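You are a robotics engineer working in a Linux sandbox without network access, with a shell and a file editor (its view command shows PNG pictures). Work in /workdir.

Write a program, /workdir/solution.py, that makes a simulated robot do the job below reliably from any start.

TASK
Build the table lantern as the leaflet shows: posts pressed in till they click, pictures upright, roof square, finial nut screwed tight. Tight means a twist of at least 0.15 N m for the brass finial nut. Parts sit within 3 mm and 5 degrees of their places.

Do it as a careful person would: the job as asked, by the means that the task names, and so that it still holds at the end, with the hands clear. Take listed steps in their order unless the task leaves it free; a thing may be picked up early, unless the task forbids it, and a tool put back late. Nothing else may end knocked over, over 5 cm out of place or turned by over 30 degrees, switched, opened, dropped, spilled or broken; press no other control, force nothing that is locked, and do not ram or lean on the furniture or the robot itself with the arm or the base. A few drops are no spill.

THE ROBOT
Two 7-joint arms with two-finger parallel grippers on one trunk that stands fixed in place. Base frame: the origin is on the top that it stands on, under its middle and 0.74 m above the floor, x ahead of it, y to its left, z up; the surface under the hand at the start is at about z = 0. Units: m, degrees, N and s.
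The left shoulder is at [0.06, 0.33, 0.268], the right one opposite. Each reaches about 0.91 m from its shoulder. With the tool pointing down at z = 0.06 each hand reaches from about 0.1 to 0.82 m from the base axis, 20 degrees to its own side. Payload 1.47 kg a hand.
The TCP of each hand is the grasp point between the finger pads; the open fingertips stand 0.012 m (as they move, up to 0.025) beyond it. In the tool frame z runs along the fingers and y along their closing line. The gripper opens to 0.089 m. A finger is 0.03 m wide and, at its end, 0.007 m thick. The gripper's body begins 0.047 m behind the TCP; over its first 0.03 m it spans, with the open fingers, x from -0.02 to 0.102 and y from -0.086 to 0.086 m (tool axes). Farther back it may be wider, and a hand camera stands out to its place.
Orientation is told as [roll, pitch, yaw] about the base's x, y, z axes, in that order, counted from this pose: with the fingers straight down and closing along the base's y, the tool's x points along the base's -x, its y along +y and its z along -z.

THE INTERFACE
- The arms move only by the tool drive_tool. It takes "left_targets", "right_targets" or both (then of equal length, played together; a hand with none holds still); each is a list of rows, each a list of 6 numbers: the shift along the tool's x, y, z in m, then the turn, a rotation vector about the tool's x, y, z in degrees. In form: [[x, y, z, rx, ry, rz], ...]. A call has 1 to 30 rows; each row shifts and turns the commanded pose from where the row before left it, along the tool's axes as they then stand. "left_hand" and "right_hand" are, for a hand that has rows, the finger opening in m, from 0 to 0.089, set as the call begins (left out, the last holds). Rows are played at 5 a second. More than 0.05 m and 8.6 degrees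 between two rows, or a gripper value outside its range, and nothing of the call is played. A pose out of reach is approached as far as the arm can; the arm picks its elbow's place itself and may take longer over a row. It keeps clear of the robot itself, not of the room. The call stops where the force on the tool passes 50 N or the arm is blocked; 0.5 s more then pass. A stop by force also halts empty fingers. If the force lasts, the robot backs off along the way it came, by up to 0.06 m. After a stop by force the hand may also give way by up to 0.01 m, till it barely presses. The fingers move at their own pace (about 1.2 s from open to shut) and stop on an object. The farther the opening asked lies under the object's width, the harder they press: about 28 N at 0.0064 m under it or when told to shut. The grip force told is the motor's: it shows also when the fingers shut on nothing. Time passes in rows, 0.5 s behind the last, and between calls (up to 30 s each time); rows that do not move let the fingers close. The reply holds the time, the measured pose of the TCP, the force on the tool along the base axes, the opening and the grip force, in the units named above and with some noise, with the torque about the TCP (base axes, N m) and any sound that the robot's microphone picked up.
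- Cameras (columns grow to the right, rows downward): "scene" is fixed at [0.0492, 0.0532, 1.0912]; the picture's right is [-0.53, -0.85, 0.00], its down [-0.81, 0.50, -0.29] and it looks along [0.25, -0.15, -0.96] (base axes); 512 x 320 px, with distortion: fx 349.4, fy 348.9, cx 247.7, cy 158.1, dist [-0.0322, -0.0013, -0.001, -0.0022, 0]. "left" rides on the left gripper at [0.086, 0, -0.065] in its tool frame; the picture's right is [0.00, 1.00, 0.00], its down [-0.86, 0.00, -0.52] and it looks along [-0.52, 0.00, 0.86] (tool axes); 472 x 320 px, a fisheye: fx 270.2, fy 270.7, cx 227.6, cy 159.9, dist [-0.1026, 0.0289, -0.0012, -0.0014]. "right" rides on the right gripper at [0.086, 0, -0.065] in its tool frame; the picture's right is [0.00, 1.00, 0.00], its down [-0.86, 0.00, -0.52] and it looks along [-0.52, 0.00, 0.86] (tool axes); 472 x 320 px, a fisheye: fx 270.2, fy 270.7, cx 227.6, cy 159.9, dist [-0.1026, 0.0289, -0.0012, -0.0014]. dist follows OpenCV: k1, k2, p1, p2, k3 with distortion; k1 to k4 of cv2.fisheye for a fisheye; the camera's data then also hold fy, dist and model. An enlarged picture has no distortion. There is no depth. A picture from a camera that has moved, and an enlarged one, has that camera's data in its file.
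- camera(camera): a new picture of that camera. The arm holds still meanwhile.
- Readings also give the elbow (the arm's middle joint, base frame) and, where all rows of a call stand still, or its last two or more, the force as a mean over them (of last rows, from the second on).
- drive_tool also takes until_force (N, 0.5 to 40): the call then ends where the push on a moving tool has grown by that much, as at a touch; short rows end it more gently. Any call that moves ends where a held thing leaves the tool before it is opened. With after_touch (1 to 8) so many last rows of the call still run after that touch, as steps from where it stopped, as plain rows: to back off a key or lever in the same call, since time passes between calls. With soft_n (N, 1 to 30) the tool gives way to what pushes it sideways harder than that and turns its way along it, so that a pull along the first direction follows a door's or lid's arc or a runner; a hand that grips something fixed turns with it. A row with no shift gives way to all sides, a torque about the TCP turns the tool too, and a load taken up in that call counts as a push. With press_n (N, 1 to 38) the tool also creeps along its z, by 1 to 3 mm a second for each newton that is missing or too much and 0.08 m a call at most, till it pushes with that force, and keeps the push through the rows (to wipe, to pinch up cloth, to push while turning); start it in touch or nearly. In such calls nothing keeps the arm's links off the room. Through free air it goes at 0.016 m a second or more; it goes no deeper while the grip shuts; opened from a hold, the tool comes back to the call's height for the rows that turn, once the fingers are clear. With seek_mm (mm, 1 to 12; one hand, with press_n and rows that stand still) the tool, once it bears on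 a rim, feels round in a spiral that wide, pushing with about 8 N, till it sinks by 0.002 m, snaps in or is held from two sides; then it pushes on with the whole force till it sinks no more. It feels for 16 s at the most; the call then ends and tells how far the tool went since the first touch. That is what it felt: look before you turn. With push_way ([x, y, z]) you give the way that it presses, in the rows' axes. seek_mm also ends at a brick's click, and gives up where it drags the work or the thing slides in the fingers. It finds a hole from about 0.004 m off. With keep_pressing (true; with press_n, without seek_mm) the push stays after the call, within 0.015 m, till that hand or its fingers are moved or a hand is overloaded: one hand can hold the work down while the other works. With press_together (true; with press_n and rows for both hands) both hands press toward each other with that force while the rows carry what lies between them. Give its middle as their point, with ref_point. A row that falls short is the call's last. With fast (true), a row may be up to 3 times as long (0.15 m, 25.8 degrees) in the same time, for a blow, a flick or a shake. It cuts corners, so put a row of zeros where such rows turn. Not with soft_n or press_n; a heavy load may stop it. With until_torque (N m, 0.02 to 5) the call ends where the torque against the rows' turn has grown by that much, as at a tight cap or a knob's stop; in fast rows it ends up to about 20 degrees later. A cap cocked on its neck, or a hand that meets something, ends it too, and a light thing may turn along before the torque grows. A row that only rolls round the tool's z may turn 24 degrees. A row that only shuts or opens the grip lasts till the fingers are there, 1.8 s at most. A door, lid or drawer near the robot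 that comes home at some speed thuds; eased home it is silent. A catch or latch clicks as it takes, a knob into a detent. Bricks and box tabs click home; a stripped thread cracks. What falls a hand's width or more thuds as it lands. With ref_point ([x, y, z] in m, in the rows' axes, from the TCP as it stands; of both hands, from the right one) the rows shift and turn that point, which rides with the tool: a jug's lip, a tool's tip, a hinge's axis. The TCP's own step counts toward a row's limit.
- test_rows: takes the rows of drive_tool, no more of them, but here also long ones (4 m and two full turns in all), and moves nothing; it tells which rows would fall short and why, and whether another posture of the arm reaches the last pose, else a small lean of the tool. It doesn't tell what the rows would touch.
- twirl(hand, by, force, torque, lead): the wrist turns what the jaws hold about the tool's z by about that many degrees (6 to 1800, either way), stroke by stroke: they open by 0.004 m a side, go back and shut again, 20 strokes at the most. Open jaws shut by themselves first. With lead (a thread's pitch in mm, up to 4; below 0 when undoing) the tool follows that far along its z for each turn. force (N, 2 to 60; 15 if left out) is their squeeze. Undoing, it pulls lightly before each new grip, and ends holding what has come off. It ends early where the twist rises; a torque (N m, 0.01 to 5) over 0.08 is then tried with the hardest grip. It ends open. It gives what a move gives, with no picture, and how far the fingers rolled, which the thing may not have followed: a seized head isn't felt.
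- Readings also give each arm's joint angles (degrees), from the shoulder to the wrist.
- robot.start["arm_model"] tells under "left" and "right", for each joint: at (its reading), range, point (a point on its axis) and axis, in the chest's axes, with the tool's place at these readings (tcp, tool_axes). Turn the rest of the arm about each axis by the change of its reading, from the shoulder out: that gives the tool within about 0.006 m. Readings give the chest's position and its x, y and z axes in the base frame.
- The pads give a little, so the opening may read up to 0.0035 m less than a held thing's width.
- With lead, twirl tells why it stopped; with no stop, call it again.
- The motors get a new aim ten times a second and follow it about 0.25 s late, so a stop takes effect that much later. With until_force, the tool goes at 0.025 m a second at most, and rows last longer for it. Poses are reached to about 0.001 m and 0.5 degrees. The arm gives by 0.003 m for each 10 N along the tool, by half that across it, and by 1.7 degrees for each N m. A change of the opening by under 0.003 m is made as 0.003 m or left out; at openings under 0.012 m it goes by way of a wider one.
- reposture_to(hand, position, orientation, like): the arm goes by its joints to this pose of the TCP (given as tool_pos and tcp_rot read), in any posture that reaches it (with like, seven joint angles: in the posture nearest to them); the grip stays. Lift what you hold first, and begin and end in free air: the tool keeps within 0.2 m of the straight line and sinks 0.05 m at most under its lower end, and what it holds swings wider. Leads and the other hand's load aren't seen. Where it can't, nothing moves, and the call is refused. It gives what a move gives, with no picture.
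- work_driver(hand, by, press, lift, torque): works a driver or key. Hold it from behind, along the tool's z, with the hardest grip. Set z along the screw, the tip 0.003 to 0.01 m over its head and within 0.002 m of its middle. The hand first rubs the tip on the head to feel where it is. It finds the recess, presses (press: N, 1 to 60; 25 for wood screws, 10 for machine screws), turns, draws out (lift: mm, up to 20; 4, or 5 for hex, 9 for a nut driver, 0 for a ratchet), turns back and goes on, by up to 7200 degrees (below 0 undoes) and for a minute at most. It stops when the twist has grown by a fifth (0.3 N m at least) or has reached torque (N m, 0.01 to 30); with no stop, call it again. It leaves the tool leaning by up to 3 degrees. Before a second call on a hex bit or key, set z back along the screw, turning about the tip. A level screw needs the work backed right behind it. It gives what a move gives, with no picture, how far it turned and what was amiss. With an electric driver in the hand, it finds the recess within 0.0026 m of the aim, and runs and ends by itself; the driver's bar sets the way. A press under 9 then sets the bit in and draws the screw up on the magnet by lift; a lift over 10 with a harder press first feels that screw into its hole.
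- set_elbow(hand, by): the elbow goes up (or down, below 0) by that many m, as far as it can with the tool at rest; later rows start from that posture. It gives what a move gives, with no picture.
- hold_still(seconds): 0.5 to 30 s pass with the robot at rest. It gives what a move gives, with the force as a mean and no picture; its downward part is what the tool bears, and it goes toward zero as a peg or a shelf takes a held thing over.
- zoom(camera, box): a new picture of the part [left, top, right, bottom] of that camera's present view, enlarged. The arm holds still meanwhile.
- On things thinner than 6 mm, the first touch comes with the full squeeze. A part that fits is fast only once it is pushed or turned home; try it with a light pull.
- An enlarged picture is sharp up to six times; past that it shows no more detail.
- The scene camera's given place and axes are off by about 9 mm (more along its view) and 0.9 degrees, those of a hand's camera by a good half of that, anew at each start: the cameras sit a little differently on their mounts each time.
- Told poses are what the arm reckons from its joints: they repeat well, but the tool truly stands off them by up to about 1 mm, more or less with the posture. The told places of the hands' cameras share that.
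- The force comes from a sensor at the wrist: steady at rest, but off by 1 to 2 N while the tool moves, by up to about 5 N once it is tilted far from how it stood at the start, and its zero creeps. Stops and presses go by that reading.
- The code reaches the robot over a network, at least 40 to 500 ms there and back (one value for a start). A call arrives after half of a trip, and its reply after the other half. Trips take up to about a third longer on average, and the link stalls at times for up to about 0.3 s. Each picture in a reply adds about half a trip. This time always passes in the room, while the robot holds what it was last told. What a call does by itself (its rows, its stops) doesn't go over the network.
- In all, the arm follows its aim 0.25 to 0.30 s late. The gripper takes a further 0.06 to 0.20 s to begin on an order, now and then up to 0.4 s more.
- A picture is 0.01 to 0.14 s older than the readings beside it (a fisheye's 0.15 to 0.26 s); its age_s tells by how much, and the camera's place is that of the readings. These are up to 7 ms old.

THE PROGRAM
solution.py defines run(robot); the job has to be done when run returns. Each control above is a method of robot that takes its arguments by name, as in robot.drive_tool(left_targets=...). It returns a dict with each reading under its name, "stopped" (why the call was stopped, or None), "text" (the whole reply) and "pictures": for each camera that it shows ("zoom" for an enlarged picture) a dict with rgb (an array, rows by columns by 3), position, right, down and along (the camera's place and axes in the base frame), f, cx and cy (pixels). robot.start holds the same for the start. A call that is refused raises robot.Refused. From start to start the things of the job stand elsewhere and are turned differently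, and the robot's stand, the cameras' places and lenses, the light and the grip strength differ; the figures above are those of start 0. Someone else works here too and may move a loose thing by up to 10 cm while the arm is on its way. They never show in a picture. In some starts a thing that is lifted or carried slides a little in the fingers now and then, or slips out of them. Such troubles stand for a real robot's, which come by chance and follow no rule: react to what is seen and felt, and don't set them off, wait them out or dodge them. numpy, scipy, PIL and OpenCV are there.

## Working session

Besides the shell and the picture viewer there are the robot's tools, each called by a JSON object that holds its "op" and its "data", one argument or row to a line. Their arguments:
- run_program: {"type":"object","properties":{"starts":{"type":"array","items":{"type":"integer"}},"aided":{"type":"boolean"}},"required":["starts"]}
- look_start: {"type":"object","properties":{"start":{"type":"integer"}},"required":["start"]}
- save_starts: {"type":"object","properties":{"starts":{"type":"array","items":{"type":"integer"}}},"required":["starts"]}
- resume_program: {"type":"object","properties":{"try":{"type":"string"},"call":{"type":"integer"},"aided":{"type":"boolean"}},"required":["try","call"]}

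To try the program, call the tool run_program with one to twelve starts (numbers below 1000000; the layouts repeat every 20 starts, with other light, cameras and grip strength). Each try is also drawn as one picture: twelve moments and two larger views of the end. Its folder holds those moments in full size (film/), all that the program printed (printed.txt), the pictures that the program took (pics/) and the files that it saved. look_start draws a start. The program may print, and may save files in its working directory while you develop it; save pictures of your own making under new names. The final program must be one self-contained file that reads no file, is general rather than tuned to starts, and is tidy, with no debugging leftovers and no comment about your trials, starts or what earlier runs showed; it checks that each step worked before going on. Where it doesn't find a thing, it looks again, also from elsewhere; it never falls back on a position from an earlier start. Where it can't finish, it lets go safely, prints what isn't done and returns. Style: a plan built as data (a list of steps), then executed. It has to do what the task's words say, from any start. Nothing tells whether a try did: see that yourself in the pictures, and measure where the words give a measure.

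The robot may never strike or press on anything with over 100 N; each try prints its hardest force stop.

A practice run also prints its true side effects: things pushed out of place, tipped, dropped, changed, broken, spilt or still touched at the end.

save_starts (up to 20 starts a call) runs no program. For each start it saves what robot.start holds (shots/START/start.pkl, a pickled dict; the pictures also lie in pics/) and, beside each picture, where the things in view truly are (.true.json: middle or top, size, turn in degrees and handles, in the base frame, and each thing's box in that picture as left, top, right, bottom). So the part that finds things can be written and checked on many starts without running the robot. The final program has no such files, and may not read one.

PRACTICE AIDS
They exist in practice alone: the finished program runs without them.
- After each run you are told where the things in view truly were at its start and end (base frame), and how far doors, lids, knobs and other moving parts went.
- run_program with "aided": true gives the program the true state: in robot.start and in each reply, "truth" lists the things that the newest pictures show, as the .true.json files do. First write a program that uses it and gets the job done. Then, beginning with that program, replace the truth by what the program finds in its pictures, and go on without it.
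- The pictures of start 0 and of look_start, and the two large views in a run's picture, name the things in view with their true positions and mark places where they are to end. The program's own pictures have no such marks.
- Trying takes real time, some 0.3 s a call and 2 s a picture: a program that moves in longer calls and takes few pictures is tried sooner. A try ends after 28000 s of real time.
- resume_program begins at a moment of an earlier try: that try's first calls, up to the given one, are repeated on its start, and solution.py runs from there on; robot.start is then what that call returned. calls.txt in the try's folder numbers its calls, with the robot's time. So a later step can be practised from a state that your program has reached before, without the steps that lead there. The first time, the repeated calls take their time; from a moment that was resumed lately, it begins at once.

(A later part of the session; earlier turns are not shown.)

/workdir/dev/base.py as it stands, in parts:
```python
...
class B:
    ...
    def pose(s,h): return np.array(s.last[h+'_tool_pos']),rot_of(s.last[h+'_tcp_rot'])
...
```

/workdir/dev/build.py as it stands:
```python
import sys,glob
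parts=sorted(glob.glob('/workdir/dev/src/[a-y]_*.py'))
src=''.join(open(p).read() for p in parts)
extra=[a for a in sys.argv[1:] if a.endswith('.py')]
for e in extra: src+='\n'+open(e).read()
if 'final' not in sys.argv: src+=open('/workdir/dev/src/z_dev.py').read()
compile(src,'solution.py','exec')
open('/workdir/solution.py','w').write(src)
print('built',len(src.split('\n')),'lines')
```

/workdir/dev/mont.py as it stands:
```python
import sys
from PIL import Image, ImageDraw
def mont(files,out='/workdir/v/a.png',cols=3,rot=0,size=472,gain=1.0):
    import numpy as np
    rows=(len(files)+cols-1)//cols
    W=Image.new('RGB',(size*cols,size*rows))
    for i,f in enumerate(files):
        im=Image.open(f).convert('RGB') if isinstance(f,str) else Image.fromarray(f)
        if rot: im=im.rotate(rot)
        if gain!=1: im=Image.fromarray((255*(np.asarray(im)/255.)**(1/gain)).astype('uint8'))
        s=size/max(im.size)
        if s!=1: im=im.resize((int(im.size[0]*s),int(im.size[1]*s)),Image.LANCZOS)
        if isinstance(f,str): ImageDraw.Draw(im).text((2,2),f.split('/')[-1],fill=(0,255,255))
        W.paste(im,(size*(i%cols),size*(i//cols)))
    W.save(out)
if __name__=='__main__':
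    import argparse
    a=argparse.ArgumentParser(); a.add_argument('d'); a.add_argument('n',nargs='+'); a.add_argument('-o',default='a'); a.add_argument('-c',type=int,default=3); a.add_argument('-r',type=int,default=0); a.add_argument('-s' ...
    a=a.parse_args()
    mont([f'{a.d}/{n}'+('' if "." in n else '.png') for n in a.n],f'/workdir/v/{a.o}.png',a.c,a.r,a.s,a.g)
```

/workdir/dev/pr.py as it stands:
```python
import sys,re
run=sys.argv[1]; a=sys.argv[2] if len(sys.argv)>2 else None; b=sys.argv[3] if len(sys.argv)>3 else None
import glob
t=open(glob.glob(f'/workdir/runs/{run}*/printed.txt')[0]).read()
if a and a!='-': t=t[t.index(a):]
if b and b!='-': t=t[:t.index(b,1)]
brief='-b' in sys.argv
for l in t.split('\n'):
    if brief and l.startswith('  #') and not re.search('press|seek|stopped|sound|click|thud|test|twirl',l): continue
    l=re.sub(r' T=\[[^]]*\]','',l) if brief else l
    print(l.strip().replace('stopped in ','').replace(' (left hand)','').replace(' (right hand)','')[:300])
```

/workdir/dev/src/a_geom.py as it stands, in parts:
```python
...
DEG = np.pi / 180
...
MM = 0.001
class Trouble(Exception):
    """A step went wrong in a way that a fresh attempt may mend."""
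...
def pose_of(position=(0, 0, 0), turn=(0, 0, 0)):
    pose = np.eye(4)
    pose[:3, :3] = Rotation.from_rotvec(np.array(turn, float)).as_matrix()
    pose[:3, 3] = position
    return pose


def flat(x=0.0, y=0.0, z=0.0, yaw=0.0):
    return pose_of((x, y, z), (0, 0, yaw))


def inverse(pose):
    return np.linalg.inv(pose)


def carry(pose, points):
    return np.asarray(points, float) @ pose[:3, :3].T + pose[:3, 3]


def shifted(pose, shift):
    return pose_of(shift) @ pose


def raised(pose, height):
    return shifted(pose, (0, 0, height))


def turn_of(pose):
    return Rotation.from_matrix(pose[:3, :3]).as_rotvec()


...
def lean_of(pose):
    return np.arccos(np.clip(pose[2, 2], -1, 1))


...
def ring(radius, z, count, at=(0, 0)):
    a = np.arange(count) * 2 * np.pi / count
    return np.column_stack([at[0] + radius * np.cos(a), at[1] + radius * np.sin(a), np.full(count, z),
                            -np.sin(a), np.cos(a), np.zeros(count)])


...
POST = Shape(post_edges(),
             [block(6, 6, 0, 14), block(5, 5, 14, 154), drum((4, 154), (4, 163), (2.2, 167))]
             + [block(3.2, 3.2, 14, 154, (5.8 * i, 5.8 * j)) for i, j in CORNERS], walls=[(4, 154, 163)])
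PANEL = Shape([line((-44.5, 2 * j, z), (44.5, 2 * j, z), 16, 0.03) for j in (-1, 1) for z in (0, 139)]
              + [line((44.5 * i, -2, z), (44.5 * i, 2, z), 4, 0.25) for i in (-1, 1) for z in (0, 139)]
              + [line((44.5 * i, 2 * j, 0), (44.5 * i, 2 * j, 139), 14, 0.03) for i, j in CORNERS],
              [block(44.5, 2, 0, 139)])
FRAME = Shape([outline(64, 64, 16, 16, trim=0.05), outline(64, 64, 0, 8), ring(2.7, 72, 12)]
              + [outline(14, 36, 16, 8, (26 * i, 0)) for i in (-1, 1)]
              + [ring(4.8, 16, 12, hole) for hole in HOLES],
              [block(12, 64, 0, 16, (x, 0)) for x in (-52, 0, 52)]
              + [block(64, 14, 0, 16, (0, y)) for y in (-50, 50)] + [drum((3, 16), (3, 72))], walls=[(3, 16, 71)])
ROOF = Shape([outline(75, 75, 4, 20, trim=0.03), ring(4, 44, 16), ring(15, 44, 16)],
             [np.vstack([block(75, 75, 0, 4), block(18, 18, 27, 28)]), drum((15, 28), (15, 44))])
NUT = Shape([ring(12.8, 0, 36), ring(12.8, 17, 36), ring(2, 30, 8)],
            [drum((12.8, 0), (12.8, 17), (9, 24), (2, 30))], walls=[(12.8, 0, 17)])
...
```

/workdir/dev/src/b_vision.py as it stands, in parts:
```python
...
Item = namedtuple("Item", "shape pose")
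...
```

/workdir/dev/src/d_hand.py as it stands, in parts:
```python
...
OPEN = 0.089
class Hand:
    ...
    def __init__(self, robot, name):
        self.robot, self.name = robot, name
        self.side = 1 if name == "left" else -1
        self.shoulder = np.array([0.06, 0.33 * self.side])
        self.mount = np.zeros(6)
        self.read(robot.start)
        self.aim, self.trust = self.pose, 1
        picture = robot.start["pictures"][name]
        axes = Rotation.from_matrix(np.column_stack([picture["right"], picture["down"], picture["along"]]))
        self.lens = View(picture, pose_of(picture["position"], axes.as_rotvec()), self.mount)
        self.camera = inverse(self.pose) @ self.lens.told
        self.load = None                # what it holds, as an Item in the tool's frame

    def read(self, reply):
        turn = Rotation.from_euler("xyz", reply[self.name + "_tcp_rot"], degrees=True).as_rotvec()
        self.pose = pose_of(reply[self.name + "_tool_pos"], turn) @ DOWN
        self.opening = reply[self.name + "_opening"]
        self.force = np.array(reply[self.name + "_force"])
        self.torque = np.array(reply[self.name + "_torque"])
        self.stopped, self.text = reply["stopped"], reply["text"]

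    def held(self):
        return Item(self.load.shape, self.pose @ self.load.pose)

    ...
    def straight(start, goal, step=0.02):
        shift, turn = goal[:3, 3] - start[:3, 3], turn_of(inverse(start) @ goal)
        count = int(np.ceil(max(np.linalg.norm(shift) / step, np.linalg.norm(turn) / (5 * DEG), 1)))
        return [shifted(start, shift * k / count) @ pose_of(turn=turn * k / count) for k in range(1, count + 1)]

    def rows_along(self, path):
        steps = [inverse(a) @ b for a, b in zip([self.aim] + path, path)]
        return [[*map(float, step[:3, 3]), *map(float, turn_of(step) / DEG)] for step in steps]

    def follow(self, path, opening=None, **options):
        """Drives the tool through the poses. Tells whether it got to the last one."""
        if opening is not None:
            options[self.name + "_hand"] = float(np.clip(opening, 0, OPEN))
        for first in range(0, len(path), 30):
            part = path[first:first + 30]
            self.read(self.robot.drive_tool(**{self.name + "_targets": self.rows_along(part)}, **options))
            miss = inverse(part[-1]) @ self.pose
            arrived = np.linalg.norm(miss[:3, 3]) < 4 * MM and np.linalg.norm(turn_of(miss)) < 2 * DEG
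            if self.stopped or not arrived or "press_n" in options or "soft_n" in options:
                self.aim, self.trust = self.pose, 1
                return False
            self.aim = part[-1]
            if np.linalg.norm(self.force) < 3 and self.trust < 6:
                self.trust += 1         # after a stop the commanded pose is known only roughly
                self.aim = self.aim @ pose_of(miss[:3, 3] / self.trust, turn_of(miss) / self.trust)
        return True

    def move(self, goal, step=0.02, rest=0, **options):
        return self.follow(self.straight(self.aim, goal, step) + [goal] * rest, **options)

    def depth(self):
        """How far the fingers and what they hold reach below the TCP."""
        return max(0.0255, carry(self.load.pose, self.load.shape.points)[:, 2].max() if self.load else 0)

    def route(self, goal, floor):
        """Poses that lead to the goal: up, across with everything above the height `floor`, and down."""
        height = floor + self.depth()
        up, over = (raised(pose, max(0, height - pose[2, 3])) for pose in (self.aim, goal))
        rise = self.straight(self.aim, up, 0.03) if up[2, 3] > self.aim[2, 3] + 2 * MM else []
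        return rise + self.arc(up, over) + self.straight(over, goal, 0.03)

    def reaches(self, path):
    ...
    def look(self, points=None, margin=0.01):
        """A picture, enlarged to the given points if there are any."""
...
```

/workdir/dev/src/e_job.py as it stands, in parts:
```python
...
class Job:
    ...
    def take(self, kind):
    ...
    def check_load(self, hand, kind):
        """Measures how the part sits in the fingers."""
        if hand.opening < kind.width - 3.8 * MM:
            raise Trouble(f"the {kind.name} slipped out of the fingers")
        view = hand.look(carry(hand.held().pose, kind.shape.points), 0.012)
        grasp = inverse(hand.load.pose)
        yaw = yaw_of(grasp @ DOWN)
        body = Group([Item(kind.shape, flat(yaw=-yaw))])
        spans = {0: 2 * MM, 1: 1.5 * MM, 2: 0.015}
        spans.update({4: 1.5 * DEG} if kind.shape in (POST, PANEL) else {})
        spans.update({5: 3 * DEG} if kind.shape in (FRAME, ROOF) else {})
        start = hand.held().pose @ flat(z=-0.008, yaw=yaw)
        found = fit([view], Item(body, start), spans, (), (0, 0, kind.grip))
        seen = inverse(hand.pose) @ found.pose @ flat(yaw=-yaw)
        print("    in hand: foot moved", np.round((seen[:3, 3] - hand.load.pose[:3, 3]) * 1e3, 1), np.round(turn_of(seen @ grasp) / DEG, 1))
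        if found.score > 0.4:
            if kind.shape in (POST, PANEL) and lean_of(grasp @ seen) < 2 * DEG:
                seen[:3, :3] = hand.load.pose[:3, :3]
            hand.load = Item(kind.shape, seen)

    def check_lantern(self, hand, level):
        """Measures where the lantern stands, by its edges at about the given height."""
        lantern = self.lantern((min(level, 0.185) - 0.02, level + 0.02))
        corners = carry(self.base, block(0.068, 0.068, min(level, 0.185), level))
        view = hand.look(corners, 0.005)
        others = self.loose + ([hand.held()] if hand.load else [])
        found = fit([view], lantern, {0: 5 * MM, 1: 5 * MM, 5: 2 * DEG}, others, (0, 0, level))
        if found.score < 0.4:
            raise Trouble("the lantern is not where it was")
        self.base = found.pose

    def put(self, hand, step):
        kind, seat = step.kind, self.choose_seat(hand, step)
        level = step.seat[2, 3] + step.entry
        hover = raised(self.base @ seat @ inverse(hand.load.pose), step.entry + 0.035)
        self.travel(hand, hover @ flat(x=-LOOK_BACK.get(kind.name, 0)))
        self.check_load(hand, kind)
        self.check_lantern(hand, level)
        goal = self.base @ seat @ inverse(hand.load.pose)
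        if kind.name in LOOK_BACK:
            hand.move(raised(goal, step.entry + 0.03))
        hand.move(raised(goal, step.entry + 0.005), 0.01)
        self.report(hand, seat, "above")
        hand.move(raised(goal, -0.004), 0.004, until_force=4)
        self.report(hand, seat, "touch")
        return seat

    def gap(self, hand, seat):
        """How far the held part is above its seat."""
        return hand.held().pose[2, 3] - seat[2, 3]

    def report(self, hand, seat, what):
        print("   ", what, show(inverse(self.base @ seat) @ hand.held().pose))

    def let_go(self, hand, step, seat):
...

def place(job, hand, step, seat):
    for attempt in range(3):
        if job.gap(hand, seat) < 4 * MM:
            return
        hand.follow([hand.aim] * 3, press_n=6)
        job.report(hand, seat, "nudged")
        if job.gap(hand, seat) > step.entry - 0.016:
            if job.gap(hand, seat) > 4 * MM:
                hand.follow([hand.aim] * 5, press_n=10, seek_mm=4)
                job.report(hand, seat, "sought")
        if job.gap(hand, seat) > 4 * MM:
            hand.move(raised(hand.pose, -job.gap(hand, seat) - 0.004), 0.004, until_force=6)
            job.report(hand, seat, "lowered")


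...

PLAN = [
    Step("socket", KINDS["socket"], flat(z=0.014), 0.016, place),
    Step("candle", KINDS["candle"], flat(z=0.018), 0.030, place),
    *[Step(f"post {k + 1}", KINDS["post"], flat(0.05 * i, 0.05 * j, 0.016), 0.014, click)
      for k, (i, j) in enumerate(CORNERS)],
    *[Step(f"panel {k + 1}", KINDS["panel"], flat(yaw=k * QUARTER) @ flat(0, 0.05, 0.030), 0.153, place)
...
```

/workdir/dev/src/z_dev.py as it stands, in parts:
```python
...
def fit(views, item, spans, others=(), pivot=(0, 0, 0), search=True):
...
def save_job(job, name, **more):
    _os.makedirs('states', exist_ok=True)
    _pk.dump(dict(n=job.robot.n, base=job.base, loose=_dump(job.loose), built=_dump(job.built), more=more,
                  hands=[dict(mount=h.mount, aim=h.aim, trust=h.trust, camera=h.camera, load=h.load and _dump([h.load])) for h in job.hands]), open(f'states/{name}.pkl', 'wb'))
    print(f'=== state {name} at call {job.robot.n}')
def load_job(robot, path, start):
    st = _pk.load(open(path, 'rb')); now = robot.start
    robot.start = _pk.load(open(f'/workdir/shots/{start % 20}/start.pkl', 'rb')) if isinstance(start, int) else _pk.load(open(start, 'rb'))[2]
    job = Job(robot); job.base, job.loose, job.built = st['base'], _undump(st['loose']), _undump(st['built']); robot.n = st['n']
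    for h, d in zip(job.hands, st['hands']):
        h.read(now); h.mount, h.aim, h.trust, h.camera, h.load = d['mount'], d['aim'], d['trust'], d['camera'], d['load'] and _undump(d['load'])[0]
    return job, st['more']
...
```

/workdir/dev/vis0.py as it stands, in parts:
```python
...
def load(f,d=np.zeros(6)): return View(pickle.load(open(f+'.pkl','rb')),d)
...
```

```bash
cd /workdir
python3 - <<'EOF'
p='dev/src/d_hand.py'; s=open(p).read()
a=s.index('    def follow(self'); b=s.index('    def depth(self')
s=s[:a]+'''    def follow(self, path, opening=None, **options):
        """Drives the tool through the poses. Tells whether it got to the last one.

        The rows count from the commanded pose, which is not told: `aim` keeps track of it.
        """
        if opening is not None:
            options[self.name + "_hand"] = float(np.clip(opening, 0, OPEN))
        for first in range(0, len(path), 30):
            start, part = self.aim, path[first:first + 30]
            self.read(self.robot.drive_tool(**{self.name + "_targets": self.rows_along(part)}, **options))
            if self.stopped and "as much as was asked" in self.stopped:
                way = part[-1][:3, 3] - start[:3, 3]
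                self.aim = shifted(start, way * (way @ (self.pose - start)[:3, 3]) / (way @ way))
                return False
            miss = inverse(part[-1]) @ self.pose
            if self.stopped or np.linalg.norm(miss[:3, 3]) > 6 * MM or np.linalg.norm(turn_of(miss)) > 2 * DEG:
                self.aim, self.readings = self.pose, 1
                return False
            self.aim, self.readings = part[-1], self.readings + 1
            if np.linalg.norm(self.force) < 3:
                share = 1 / min(self.readings, 6)
                self.aim = self.aim @ pose_of(miss[:3, 3] * share * 1.3, turn_of(miss) * share)
        return True

    def move(self, goal, step=0.02, rest=0, **options):
        return self.follow(self.straight(self.aim, goal, step) + [goal] * rest, **options)

    def sink(self, depth, force, step=0.004):
        """Goes straight down until the push grows by `force`, by `depth` at the most."""
        return self.move(raised(self.aim, -depth), step, until_force=force)

'''+s[b:]
s=s.replace("self.aim, self.trust = self.pose, 1","self.aim, self.readings = self.pose, 1")
open(p,'w').write(s)
p='dev/src/z_dev.py'; s=open(p).read()
s=s.replace('trust=h.trust','trust=h.readings').replace('h.aim, h.trust,','h.aim, h.readings,')
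open(p,'w').write(s)

p='dev/src/e_job.py'; s=open(p).read()
a=s.index('        spans = {0: 2 * MM, 1: 1.5 * MM, 2: 0.015}'); b=s.index('    def check_lantern')
s=s[:a]+'''        spans = {0: 0.4 * MM if kind.shape in (PANEL, NUT) else 2 * MM, 1: 1.5 * MM, 2: 0.015}
        spans.update({4: 2 * DEG} if kind.shape in (POST, PANEL) else {})
        spans.update({5: 3 * DEG} if kind.shape in (FRAME, ROOF) else {})
        start = hand.held().pose @ flat(z=-0.008, yaw=yaw)
        found = fit([view], Item(body, start), spans, (), (0, 0, kind.grip))
        seen = inverse(hand.pose) @ found.pose @ flat(yaw=-yaw)
        print("    in hand: foot moved", np.round((seen[:3, 3] - hand.load.pose[:3, 3]) * 1e3, 1), np.round(turn_of(seen @ grasp) / DEG, 1))
        if found.score > 0.4:
            seen[1, 3] = hand.load.pose[1, 3]
            if lean_of(grasp @ seen) < 2 * DEG and 4 in spans:
                seen[:3, :3] = hand.load.pose[:3, :3]
            hand.load = Item(kind.shape, seen)

'''+s[b:]
a=s.index('        hand.move(raised(goal, step.entry + 0.005), 0.01)'); b=s.index('    def gap(self')
s=s[:a]+'''        hand.move(raised(goal, step.entry + 0.006), 0.01)
        for tap, shift in enumerate(TAPS):
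            if tap:
                hand.follow([raised(hand.aim, 3 * MM), shifted(goal, (*shift, hand.aim[2, 3] - goal[2, 3] + 3 * MM))])
            self.report(hand, seat, "above")
            for force in (4, 9):
                hand.sink(self.gap(hand, seat) + 8 * MM, force, 0.005 if step.entry > 0.05 else 0.004)
                self.report(hand, seat, "touch")
                if self.gap(hand, seat) < 4 * MM or kind.shape is NUT:
                    return seat
                if tap and self.gap(hand, seat) > step.entry - 1 * MM:
                    break
        raise Trouble(f"the {step.name} does not go in")

'''+s[b:]
a=s.index('def place(job'); b=s.index('PLAN = [')
s=s[:a]+'''TAPS = np.vstack([(0, 0), ring(1.0 * MM, 0, 5)[[0, 2, 4, 1, 3], :2], ring(2.2 * MM, 0, 9)[:, :2]])


def place(job, hand, step, seat):
    pass


def click(job, hand, step, seat):
    for force in (19, 25, 33):
        hand.sink(0.04, force, 0.002)
        job.report(hand, seat, "pressed")
        if "snap" in hand.text or "click" in hand.text:
            return
    raise Trouble(f"the {step.name} does not click")


'''+s[b:]
open(p,'w').write(s)
EOF
cat > dev/m4.py <<'EOF'
def run(robot):
    job,_=load_job(robot,'/workdir/runs/010_start0/states/s4.pkl',0)
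    job.built=[Item(s,p) for s,p in job.built]
    for k,step in list(enumerate(PLAN))[5:]:
        print('STEP',step.name)
        h=job.take(step.kind); seat=job.put(h,step)
        if step.kind.shape is NUT: break
        step.fasten(job,h,step,seat); job.let_go(h,step,seat)
        save_job(job,f's{k}')
    save_job(job,'nut',seat=seat,hand=h.name)
    h.look(carry(h.held().pose,NUT.points),0.02)
    h.read(robot.twirl(hand=h.name,by=720,force=15,torque=0.25,lead=1.0))
    h.look(carry(h.held().pose,NUT.points),0.02)
EOF
python3 dev/build.py dev/m4.py; tail -2 runs/010_start0/calls.txt
```

```text
built 916 lines
186 293.5 s drive_tool
187 293.7 s zoom
```

{"op": "resume_program", "data": {
  "try": "010_start0",
  "call": 187
}}

```text
start 0: the program ran to its end; ended at 592 s after 131 calls; force stops 0; side effects: none; picture: runs/011_start0/film.png
truly, at the start (base frame, m): lantern base middle [0.31, -0.115, 0.015], turned -53.0 degrees; painted panel middle [0.257, -0.303, 0.076], turned -92.0 degrees; painted panel middle [0.301, -0.304, 0.076], turned -92.0 degrees; painted panel middle [0.349, -0.306, 0.076], turned -92.0 degrees; painted panel middle [0.397, -0.307, 0.076], turned -92.0 degrees; brass candle socket middle [0.498, -0.036, 0.017], turned 4.0 degrees; battery candle middle [0.488, 0.114, 0.04], turned -23.0 degrees; lantern top frame middle [0.193, -0.49, 0.036], turned -171.0 degrees; lantern roof middle [0.457, -0.538, 0.022], turned -109.0 degrees; lantern post middle [0.37, 0.244, 0.092], turned -79.0 degrees; lantern post middle [0.379, 0.195, 0.092], turned -79.0 degrees; lantern post middle [0.389, 0.146, 0.092], turned -79.0 degrees; lantern post middle [0.399, 0.097, 0.092], turned -79.0 degrees; brass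 finial nut middle [0.212, 0.21, 0.015], turned -138.0 degrees; panel holder middle [0.327, -0.305, 0.015], turned -92.0 degrees; leaflet middle [0.654, -0.1, 0.133], turned -90.0 degrees
truly, at the end (base frame, m): lantern base middle [0.31, -0.115, 0.015], turned -52.0 degrees; painted panel middle [0.349, -0.084, 0.1], turned -52.0 degrees; painted panel middle [0.34, -0.155, 0.1], turned -142.0 degrees; painted panel middle [0.28, -0.075, 0.1], turned -142.0 degrees; painted panel middle [0.27, -0.145, 0.1], turned -52.0 degrees; brass candle socket middle [0.309, -0.116, 0.031], turned 23.0 degrees; battery candle middle [0.308, -0.116, 0.059], turned -97.0 degrees; lantern top frame middle [0.311, -0.115, 0.206], turned -53.0 degrees; lantern roof middle [0.31, -0.116, 0.208], turned -53.0 degrees; lantern post middle [0.24, -0.106, 0.1], turned -142.0 degrees; lantern post middle [0.301, -0.185, 0.1], turned -142.0 degrees; lantern post middle [0.32, -0.045, 0.1], turned -142.0 degrees; lantern post middle [0.38, -0.124, 0.1], turned -52.0 degrees; brass finial nut middle [0.311, -0.115, 0.25], turned -164.0 degrees; panel holder middle [0.327, -0.305, 0.015], turned -92.0 degrees; leaflet middle [0.654, -0.1, 0.133], turned -90.0 degrees
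e [-0.1 0.2 61.9 | [-0.1  0. ] yaw 0.0]
  #299 509s drive r14 until_force=4 p=[308.4,-116.0,239.9] r=[0.0,0.0,-52.5] F=[-0.6,0.0,0.4] T=[-0.02,-0.16,-0.04] o=30.0 g=28.2 stopped in row 14 (right hand): FORCE
    touch [0.2 0.7 0.6 | [-0.  0.] yaw 0.0]
  #300 511s drive r2 right_hand=0.055 p=[308.4,-116.0,239.9] r=[0.0,0.0,-52.5] F=[-0.5,0.0,0.1] T=[-0.02,-0.08,-0.01] o=55.4 g=0.0 
  #301 513s drive r5  p=[307.2,-116.2,309.8] r=[0.0,0.0,-52.5] F=[-0.3,0.0,0.3] T=[-0.01,-0.06,-0.01] o=55.4 g=0.0 
    fit 302 ROOF [307.1 -115.8 186.4 | [0. 0.] yaw -52.3] d=[ 0.1 -0.2  0.4] [0. 0. 0.] score 0.89 n 98
=== state s11 at call 302
STEP finial nut
  #303 517s drive r15  p=[271.7,-582.1,330.7] r=[0.2,0.0,-143.4] F=[-0.5,0.1,0.1] T=[-0.01,-0.08,-0.01] o=55.4 g=0.1 
  #305 523s drive l23 left_hand=0.05 p=[210.9,209.0,105.9] r=[-0.1,0.0,72.1] F=[0.3,0.2,0.0] T=[-0.04,0.06,0.0] o=49.9 g=0.1 
    fit 306 NUT [212.8 210.1 0.0 | [0. 0.] yaw -138.0] d=[-0.7  0.4  0. ] [ 0.  0. -0.] score 0.81 n 75
  #307 526s drive l3  p=[212.3,209.0,65.3] r=[0.2,0.1,72.0] F=[-0.1,0.4,0.5] T=[-0.07,-0.01,0.0] o=49.9 g=0.1 
  #308 528s drive l2 until_force=6 p=[212.5,209.4,28.4] r=[0.1,0.0,72.0] F=[-0.6,0.0,0.3] T=[-0.01,-0.08,0.01] o=49.9 g=0.1 
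  #309 530s drive l2 left_hand=0.0 p=[212.4,209.3,28.5] r=[0.1,0.1,72.0] F=[-0.6,0.4,1.1] T=[-0.03,-0.04,0.01] o=26.1 g=27.8 
    load offset [-0.9 -0.1  0.5]
  #310 532s drive l4  p=[212.8,209.6,58.1] r=[0.1,0.1,72.0] F=[0.0,0.0,-0.8] T=[-0.01,0.02,0.0] o=26.1 g=28.4 
  #311 537s drive l22  p=[305.5,-116.5,306.6] r=[0.0,-0.2,52.5] F=[-0.1,0.3,-0.7] T=[-0.05,-0.01,0.01] o=26.1 g=27.5 
    fit 312 NUT [306.2 -116.6 278.5 | [ 0.  -0.2] yaw 52.5] d=[-0.7 -0.7  8.4] [ 0. -0.  0.] score 0.87 n 52
    in hand: foot moved [ 0.7 -0.7 -0.4] [-0. -0.  0.]
    fit 313 BASE+SOCK+CAND+POST+PANE+FRAM+ROOF [310.1 -115.4 0.0 | [0. 0.] yaw -52.3] d=[1.6 2.4 0. ] [0. 0. 0.] score 0.74 n 101
  #314 539s drive l3  p=[309.2,-116.2,276.5] r=[0.0,-0.1,52.5] F=[0.2,-0.2,-0.6] T=[0.01,0.04,0.01] o=26.1 g=27.9 
    above [0.9 0.3 18.4 | [-0.1  0.1] yaw -0.2]
  #315 541s drive l7 until_force=4 p=[308.9,-116.3,269.8] r=[0.0,-0.2,52.5] F=[-0.3,0.9,0.7] T=[-0.07,0.01,0.01] o=26.1 g=27.6 stopped in row 4 (left hand): FORCE
    touch [1.2 0.2 11.7 | [-0.1  0.2] yaw -0.2]
=== state nut at call 315
  #317 592s twirl l0 by=720 force=15 torque=0.25 lead=1.0 p=[311.2,-114.9,272.1] r=[-0.1,0.1,52.3] F=[0.0,0.1,0.3] T=[-0.02,0.0,0.0] o=39.8 g=0.1 fingers rolled: 720.0 / strokes: 6
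cpu 12
```

```bash
cd /workdir && python3 dev/pr.py 011 - - -b | grep -v "^#.*until_force" | cut -c1-170; ls runs/011_start0/pics | tail -8
```

```text
STEP post 4
fit 190 POST [380.3 196.5 8.0 | [0. 0.] yaw -78.5] d=[-1.2  1.5  0. ] [0.  0.  0.5] score 0.75 n 113
load offset [-0.3 -0.  -0.3]
fit 196 POST [303.9 -185.2 65.6 | [-0.1  0.3] yaw 37.8] d=[ 1.3 -0.8  8.1] [-0.   0.4  0. ] score 0.76 n 59
in hand: foot moved [-0.3 -0.8 -0.1] [ 0.   0.4 -0. ]
fit 197 BASE+SOCK+CAND+POST [311.6 -114.6 0.0 | [0. 0.] yaw -52.2] d=[-0.4 -0.5  0. ] [ 0.  0. -0.] score 0.65 n 169
above [0.2 -0.1 20.1 | [0.1 0.1] yaw 0.0]
touch [0.2 0.5 1.7 | [0.  0.1] yaw 0.0]
pressed [-0.4 -0.1 -0.8 | [-0.1  0.1] yaw 0.0]
fit 203 POST [301.3 -186.2 20.8 | [0. 0.] yaw -141.6] d=[1.9 0.3 4.8] [0.  0.  0.6] score 0.90 n 107
=== state s5 at call 203
STEP panel 1
fit 208 PANEL [252.7 -302.6 6.1 | [-1.9  0.1] yaw -90.7] d=[-0.2  0.2 -0. ] [-1.9  0.   1.3] score 0.84 n 73
load offset [-0.4 -0.9  0.4]
fit 214 PANE [350.5 -84.4 218.8 | [ 0.1 -0.2] yaw -52.3] d=[ 0.1 -1.   8.2] [-0.  -0.2 -0. ] score 0.96 n 50
in hand: foot moved [-0.6 -1.  -0.2] [ 0.  -0.2  0. ]
fit 215 BASE+SOCK+CAND+POST [308.9 -115.3 0.0 | [0. 0.] yaw -52.0] d=[-1.1 -2.5  0. ] [0.  0.  0.3] score 0.81 n 254
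above [0.1 -0.1 159.2 | [ 0.  -0.1] yaw 0.2]
touch [0.5 0.4 4.6 | [-0.  -0.1] yaw -0.0]
touch [-0.4 0.3 0.6 | [0.  0.1] yaw -0.0]
fit 222 PANEL [349.2 -86.3 26.0 | [0. 0.] yaw -52.0] d=[ 2.  -0.4 -4. ] [ 0.  0. -0.] score 1.00 n 32
=== state s6 at call 222
STEP panel 2
fit 225 PANEL [349.5 -305.0 6.1 | [ 1.7 -0. ] yaw -91.5] d=[-1.  -3.6  0. ] [ 1.7 -0.   0.5] score 0.91 n 77
load offset [ 0.4 -0.1 -0. ]
fit 231 PANE [277.1 -75.0 217.8 | [-0.1 -0. ] yaw -141.9] d=[ 0.4 -1.1  8. ] [-0.   0.2 -0. ] score 0.96 n 50
in hand: foot moved [-0.1 -1.1  0. ] [0.  0.2 0. ]
fit 232 BASE+SOCK+CAND+POST+PANE [309.4 -114.0 0.0 | [0. 0.] yaw -52.1] d=[-0.7  1.3  0. ] [ 0.   0.  -0.1] score 0.81 n 287
above [-0.2 -0.0 158.9 | [-0.1 -0.2] yaw 0.2]
touch [-0.1 0.3 -0.3 | [-0.  -0.2] yaw 0.2]
fit 238 PANEL [276.8 -75.9 27.3 | [0. 0.] yaw -141.8] d=[ 2.3 -0.1 -2.7] [0.  0.  0.3] score 1.00 n 36
=== state s7 at call 238
STEP panel 3
fit 241 PANEL [397.4 -306.0 6.1 | [ 1.7 -0. ] yaw -91.6] d=[-1.  -3.7  0. ] [ 1.7 -0.   0.4] score 0.82 n 76
load offset [ 0.1  0.2 -0.4]
fit 247 PANE [268.8 -145.0 217.9 | [0.2 0.2] yaw -52.1] d=[ 0.  -1.1  8.2] [-0.   0.1  0. ] score 0.98 n 50
in hand: foot moved [ 0.2 -1.1 -0.2] [ 0.   0.1 -0. ]
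fit 248 BASE+SOCK+CAND+POST+PANE [308.4 -114.2 0.0 | [0. 0.] yaw -52.0] d=[-0.5 -1.   0. ] [0. 0. 0.] score 0.77 n 327
above [-0.4 0.1 158.9 | [0.2 0.2] yaw -0.2]
touch [0.4 0.4 0.4 | [ 0.2 -0. ] yaw -0.2]
fit 254 PANEL [269.4 -145.8 26.7 | [0. 0.] yaw -51.9] d=[ 1.  -0.2 -3.3] [0.  0.  0.2] score 0.97 n 32
=== state s8 at call 254
STEP panel 4
fit 257 PANEL [301.6 -303.9 6.1 | [ 1.7 -0. ] yaw -91.7] d=[-0.2 -3.6  0. ] [ 1.7 -0.   0.3] score 0.80 n 76
load offset [-0.5  0.1 -0.5]
fit 263 PANE [338.8 -152.6 217.1 | [0.  0.4] yaw -142.1] d=[ 0.5 -1.1  7.2] [ 0.   0.2 -0. ] score 0.94 n 50
in hand: foot moved [-0.1 -1.1  0.8] [-0.   0.2  0. ]
fit 264 BASE+SOCK+CAND+POST+PANE [308.6 -114.2 0.0 | [0. 0.] yaw -51.9] d=[0.1 0.2 0. ] [0.  0.  0.1] score 0.82 n 365
above [0.1 0.1 158.8 | [0.  0.2] yaw -0.2]
touch [0.7 0.6 -0.5 | [0. 0.] yaw 0.2]
fit 270 PANEL [337.3 -155.2 26.7 | [0. 0.] yaw -141.3] d=[ 2.7  0.  -3.3] [0.  0.  0.6] score 1.00 n 37
=== state s9 at call 270
STEP top frame
fit 273 FRAME [192.5 -489.0 0.0 | [0. 0.] yaw -170.9] d=[ 0.3 -1.1  0. ] [0.  0.  0.1] score 0.94 n 206
load offset [ 0.4 -0.   0.1]
fit 279 FRAM [338.7 -153.4 213.3 | [0.1 0.1] yaw -51.8] d=[-0.2 -0.7  4.4] [0. 0. 0.] score 0.95 n 122
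in hand: foot moved [ 0.2 -0.7  3.6] [-0.  0. -0.]
fit 280 BASE+SOCK+CAND+POST+PANE [308.1 -114.8 0.0 | [0. 0.] yaw -51.9] d=[ 0.2 -0.8  0. ] [ 0.  0. -0.] score 0.78 n 345
above [0.1 -0.4 18.1 | [-0.2 -0.1] yaw 0.2]
touch [0.3 0.4 0.8 | [-0.2 -0.1] yaw 0.2]
fit 286 FRAME [308.0 -115.2 170.7 | [0. 0.] yaw -52.0] d=[ 0.2 -0.3  0.7] [ 0.  0. -0.] score 0.91 n 206
=== state s10 at call 286
STEP roof
fit 289 ROOF [456.4 -536.0 0.0 | [0. 0.] yaw -108.9] d=[-1.7 -1.2  0. ] [0.  0.  0.1] score 0.92 n 102
load offset [ 0.9  0.  -0.3]
fit 295 ROOF [356.2 -178.1 278.0 | [-0.1  0.2] yaw -51.7] d=[-0.  -0.9  8.4] [-0.   0.   0.2] score 0.94 n 89
in hand: foot moved [ 0.  -0.9 -0.4] [ 0.   0.  -0.2]
fit 296 BASE+SOCK+CAND+POST+PANE+FRAM [307.2 -115.6 0.0 | [0. 0.] yaw -52.3] d=[-0.  -1.2  0. ] [ 0.   0.  -0.4] score 0.93 n 57
above [-0.1 0.2 61.9 | [-0.1  0. ] yaw 0.0]
touch [0.2 0.7 0.6 | [-0.  0.] yaw 0.0]
fit 302 ROOF [307.1 -115.8 186.4 | [0. 0.] yaw -52.3] d=[ 0.1 -0.2  0.4] [0. 0. 0.] score 0.89 n 98
=== state s11 at call 302
STEP finial nut
fit 306 NUT [212.8 210.1 0.0 | [0. 0.] yaw -138.0] d=[-0.7  0.4  0. ] [ 0.  0. -0.] score 0.81 n 75
load offset [-0.9 -0.1  0.5]
fit 312 NUT [306.2 -116.6 278.5 | [ 0.  -0.2] yaw 52.5] d=[-0.7 -0.7  8.4] [ 0. -0.  0.] score 0.87 n 52
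in hand: foot moved [ 0.7 -0.7 -0.4] [-0. -0.  0.]
fit 313 BASE+SOCK+CAND+POST+PANE+FRAM+ROOF [310.1 -115.4 0.0 | [0. 0.] yaw -52.3] d=[1.6 2.4 0. ] [0. 0. 0.] score 0.74 n 101
above [0.9 0.3 18.4 | [-0.1  0.1] yaw -0.2]
touch [1.2 0.2 11.7 | [-0.1  0.2] yaw -0.2]
=== state nut at call 315
#317 592s twirl l0 by=720 force=15 torque=0.25 lead=1.0 p=[311.2,-114.9,272.1] r=[-0.1,0.1,52.3] F=[0.0,0.1,0.3] o=39.8 g=0.1 fingers rolled: 720.0 / strokes: 6
cpu 12

358_zoom.json
358_zoom.png
359_zoom.json
359_zoom.png
362_zoom.json
362_zoom.png
365_zoom.json
365_zoom.png
```

```bash
cd /workdir && python3 dev/mont.py runs/011_start0 fits/306.jpg fits/312.jpg fits/313.jpg pics/362_zoom.png pics/365_zoom.png fits/203.jpg -c 3 -s 472 -g 1.2; grep -E "^  #(200|201) " runs/011_start0/printed.txt | cut -c1-250
```

```text
  #200 319s drive l21 until_force=19 p=[302.4,-185.1,148.8] r=[0.1,-0.1,37.8] F=[-0.4,2.2,-0.6] T=[0.01,0.06,0.01] o=17.9 g=28.0 heard: snap / stopped in row 8 (left hand): FORCE
  #201 320s drive l2 left_hand=0.04 p=[302.0,-185.4,150.0] r=[0.1,-0.1,37.9] F=[-0.2,0.1,0.3] T=[-0.02,-0.02,0.01] o=40.2 g=0.0 
```

View /workdir/v/a.png

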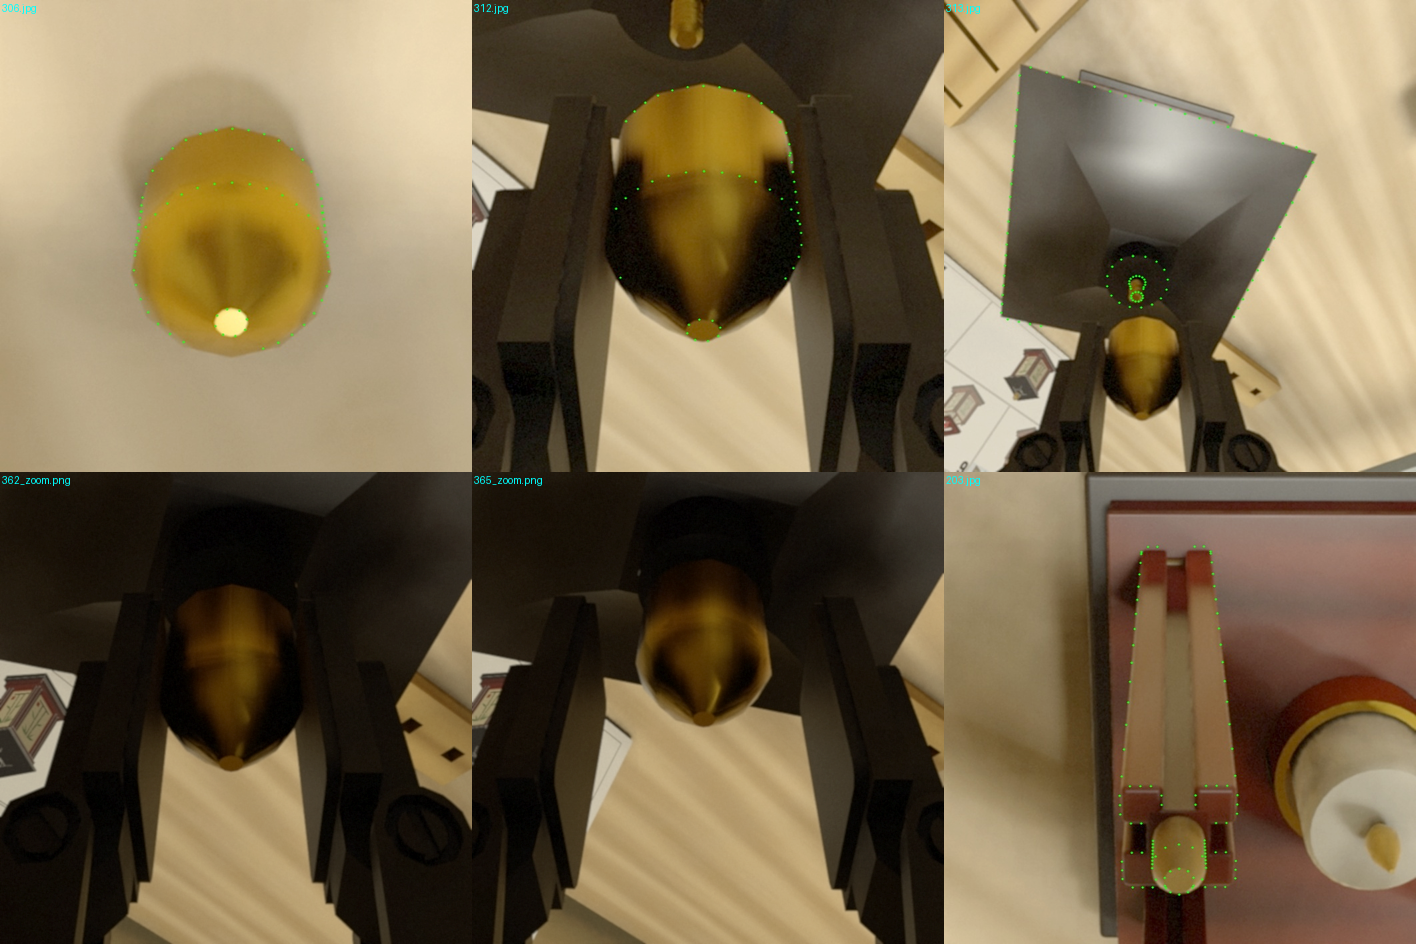

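```bash
cd /workdir
cat > dev/m5.py <<'EOF'
def run(robot):
    job,more=load_job(robot,'/workdir/runs/011_start0/states/nut.pkl',0)
    h=job.hands[0]; seat=more['seat']; goal=job.base@seat@inverse(h.load.pose)
    for shift in TAPS:
        h.follow([raised(h.aim, 3 * MM), shifted(goal, (*shift, h.aim[2, 3] - goal[2, 3] + 3 * MM))])
        job.report(h,seat,'above'); h.sink(0.02,4,0.003); job.report(h,seat,'touch')
        if job.gap(h,seat)<0.0095: break
    save_job(job,'nut',seat=seat)
    def see():
        it=Item(NUT,flat(*h.held().pose[:2,3],0.234)); v=h.look(carry(it.pose,NUT.points),0.015); fit([v],it,{0:.003,1:.003,2:.008},pivot=(0,0,.02))
    see()
    for k in range(2):
        r=robot.twirl(hand=h.name,by=1800,force=15,torque=0.25,lead=1.0); h.read(r); print(r['text'][:900]); see()
        if r['stopped']: break
EOF
python3 dev/build.py dev/m5.py; sed -n '314,318p' runs/011_start0/calls.txt
```

```text
built 917 lines
314 539.3 s drive_tool
315 540.8 s drive_tool
316 541.0 s zoom
317 591.5 s twirl
318 591.7 s zoom
```

{"op": "resume_program", "data": {
  "try": "011_start0",
  "call": 315
}}

```text
start 0: the program ran to its end; ended at 673 s after 11 calls; force stops 0; side effects: none; picture: runs/012_start0/film.png
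truly, at the start (base frame, m): lantern base middle [0.31, -0.115, 0.015], turned -53.0 degrees; painted panel middle [0.257, -0.303, 0.076], turned -92.0 degrees; painted panel middle [0.301, -0.304, 0.076], turned -92.0 degrees; painted panel middle [0.349, -0.306, 0.076], turned -92.0 degrees; painted panel middle [0.397, -0.307, 0.076], turned -92.0 degrees; brass candle socket middle [0.498, -0.036, 0.017], turned 4.0 degrees; battery candle middle [0.488, 0.114, 0.04], turned -23.0 degrees; lantern top frame middle [0.193, -0.49, 0.036], turned -171.0 degrees; lantern roof middle [0.457, -0.538, 0.022], turned -109.0 degrees; lantern post middle [0.37, 0.244, 0.092], turned -79.0 degrees; lantern post middle [0.379, 0.195, 0.092], turned -79.0 degrees; lantern post middle [0.389, 0.146, 0.092], turned -79.0 degrees; lantern post middle [0.399, 0.097, 0.092], turned -79.0 degrees; brass finial nut middle [0.212, 0.21, 0.015], turned -138.0 degrees; panel holder middle [0.327, -0.305, 0.015], turned -92.0 degrees; leaflet middle [0.654, -0.1, 0.133], turned -90.0 degrees
truly, at the end (base frame, m): lantern base middle [0.31, -0.115, 0.015], turned -52.0 degrees; painted panel middle [0.349, -0.084, 0.1], turned -53.0 degrees; painted panel middle [0.34, -0.155, 0.1], turned -142.0 degrees; painted panel middle [0.28, -0.075, 0.1], turned -142.0 degrees; painted panel middle [0.27, -0.145, 0.1], turned -52.0 degrees; brass candle socket middle [0.309, -0.116, 0.031], turned 23.0 degrees; battery candle middle [0.308, -0.116, 0.059], turned -97.0 degrees; lantern top frame middle [0.311, -0.115, 0.206], turned -52.0 degrees; lantern roof middle [0.312, -0.115, 0.208], turned -53.0 degrees; lantern post middle [0.24, -0.106, 0.1], turned -142.0 degrees; lantern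 post middle [0.301, -0.185, 0.1], turned -142.0 degrees; lantern post middle [0.319, -0.045, 0.1], turned -142.0 degrees; lantern post middle [0.38, -0.124, 0.1], turned -52.0 degrees; brass finial nut middle [0.311, -0.115, 0.246], turned 83.0 degrees; panel holder middle [0.327, -0.305, 0.015], turned -92.0 degrees; leaflet middle [0.654, -0.1, 0.133], turned -90.0 degrees
ce=4 p=[310.2,-114.5,264.2] r=[-0.1,0.0,52.8] F=[1.0,0.6,-0.4] T=[-0.02,0.04,0.02] o=26.1 g=27.7 stopped in row 5 (left hand): FORCE
    touch [-0.6 -0.8 6.1 | [0.1 0.1] yaw 0.1]
=== state nut at call 321
    fit 322 NUT [310.9 -114.8 236.0 | [0. 0.] yaw 0.0] d=[ 0.5 -0.5  2. ] [0. 0. 0.] score 0.84 n 51
  #323 610s twirl l0 by=1800 force=15 torque=0.25 lead=1.0 p=[312.5,-114.7,261.4] r=[-0.8,0.0,-67.5] F=[0.1,-0.2,-0.1] T=[0.02,0.01,0.01] o=39.4 g=0.0 fingers rolled: 1020.0 / strokes: 7
clock: 610.3
left_tool_pos: [0.3125, -0.1147, 0.2614]
left_tcp_rot: [-0.8, 0.0, -67.5]
left_force: [0.1, -0.2, -0.1]
left_mean force: [-0.25, -0.15, -0.02]
left_torque: [0.02, 0.01, 0.01]
left_opening: 0.0394
left_gripper_force: 0.0
left_joint angles: [172.6, -52.6, -81.2, 99.2, -51.1, 91.0, -152.3]
left_elbow: [0.2928, 0.3079, 0.4519]
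right_tool_pos: [0.2713, -0.5823, 0.3737]
right_tcp_rot: [0.1, -0.1, -143.5]
right_force: [-0.9, 0.2, 0.1]
right_mean force: [-0.8, 0.2, 0.19]
right_torque: [-0.03, -0.13, -0.01]
right_opening: 0.0554
right_gripper_force: 0.0
right_joint angles: [-3.2, -35.3, -31.6, 118.7, -17.7, 92.2, -67.1]
right_elbow: [-0.0739, -0.35, 0.5329]
chest position: [0.0001, -0.0001, 0.2681]
chest axes: [[1.0, 0.0, 0.0], [0.0, 1.0, 0.0], [0.0, 0.0, 1.0]]
fingers rolled: 1020.0
strokes: 7
    fit 324 NUT [311.4 -115.4 232.8 | [0. 0.] yaw 0.0] d=[-0.9 -0.3 -1.2] [0. 0. 0.] score 0.85 n 68
  #325 673s twirl l0 by=1800 force=15 torque=0.25 lead=1.0 p=[311.8,-114.0,259.1] r=[0.1,0.5,-68.5] F=[0.0,-0.2,0.4] T=[0.03,0.0,0.01] o=39.4 g=0.0 fingers rolled: 900.0 / strokes: 6
clock: 673.0
left_tool_pos: [0.3118, -0.114, 0.2591]
left_tcp_rot: [0.1, 0.5, -68.5]
left_force: [0.0, -0.2, 0.4]
left_mean force: [-0.12, -0.08, 0.21]
left_torque: [0.03, 0.0, 0.01]
left_opening: 0.0394
left_gripper_force: 0.0
left_joint angles: [173.3, -53.1, -81.2, 99.1, -52.1, 91.9, -152.6]
left_elbow: [0.2941, 0.3051, 0.4509]
right_tool_pos: [0.2713, -0.5823, 0.3737]
right_tcp_rot: [0.1, -0.1, -143.5]
right_force: [-0.7, 0.1, 0.1]
right_mean force: [-0.66, 0.21, 0.07]
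right_torque: [-0.02, -0.11, -0.01]
right_opening: 0.0554
right_gripper_force: 0.2
right_joint angles: [-3.2, -35.3, -31.6, 118.7, -17.7, 92.2, -67.1]
right_elbow: [-0.0739, -0.35, 0.5329]
chest position: [0.0001, -0.0001, 0.2681]
chest axes: [[1.0, 0.0, 0.0], [0.0, 1.0, 0.0], [0.0, 0.0, 1.0]]
fingers rolled: 900.0
strokes: 6
    fit 326 NUT [311.2 -114.7 230.4 | [0. 0.] yaw 0.0] d=[-0.7 -0.8 -3.6] [0. 0. 0.] score 0.78 n 68
cpu 1
```

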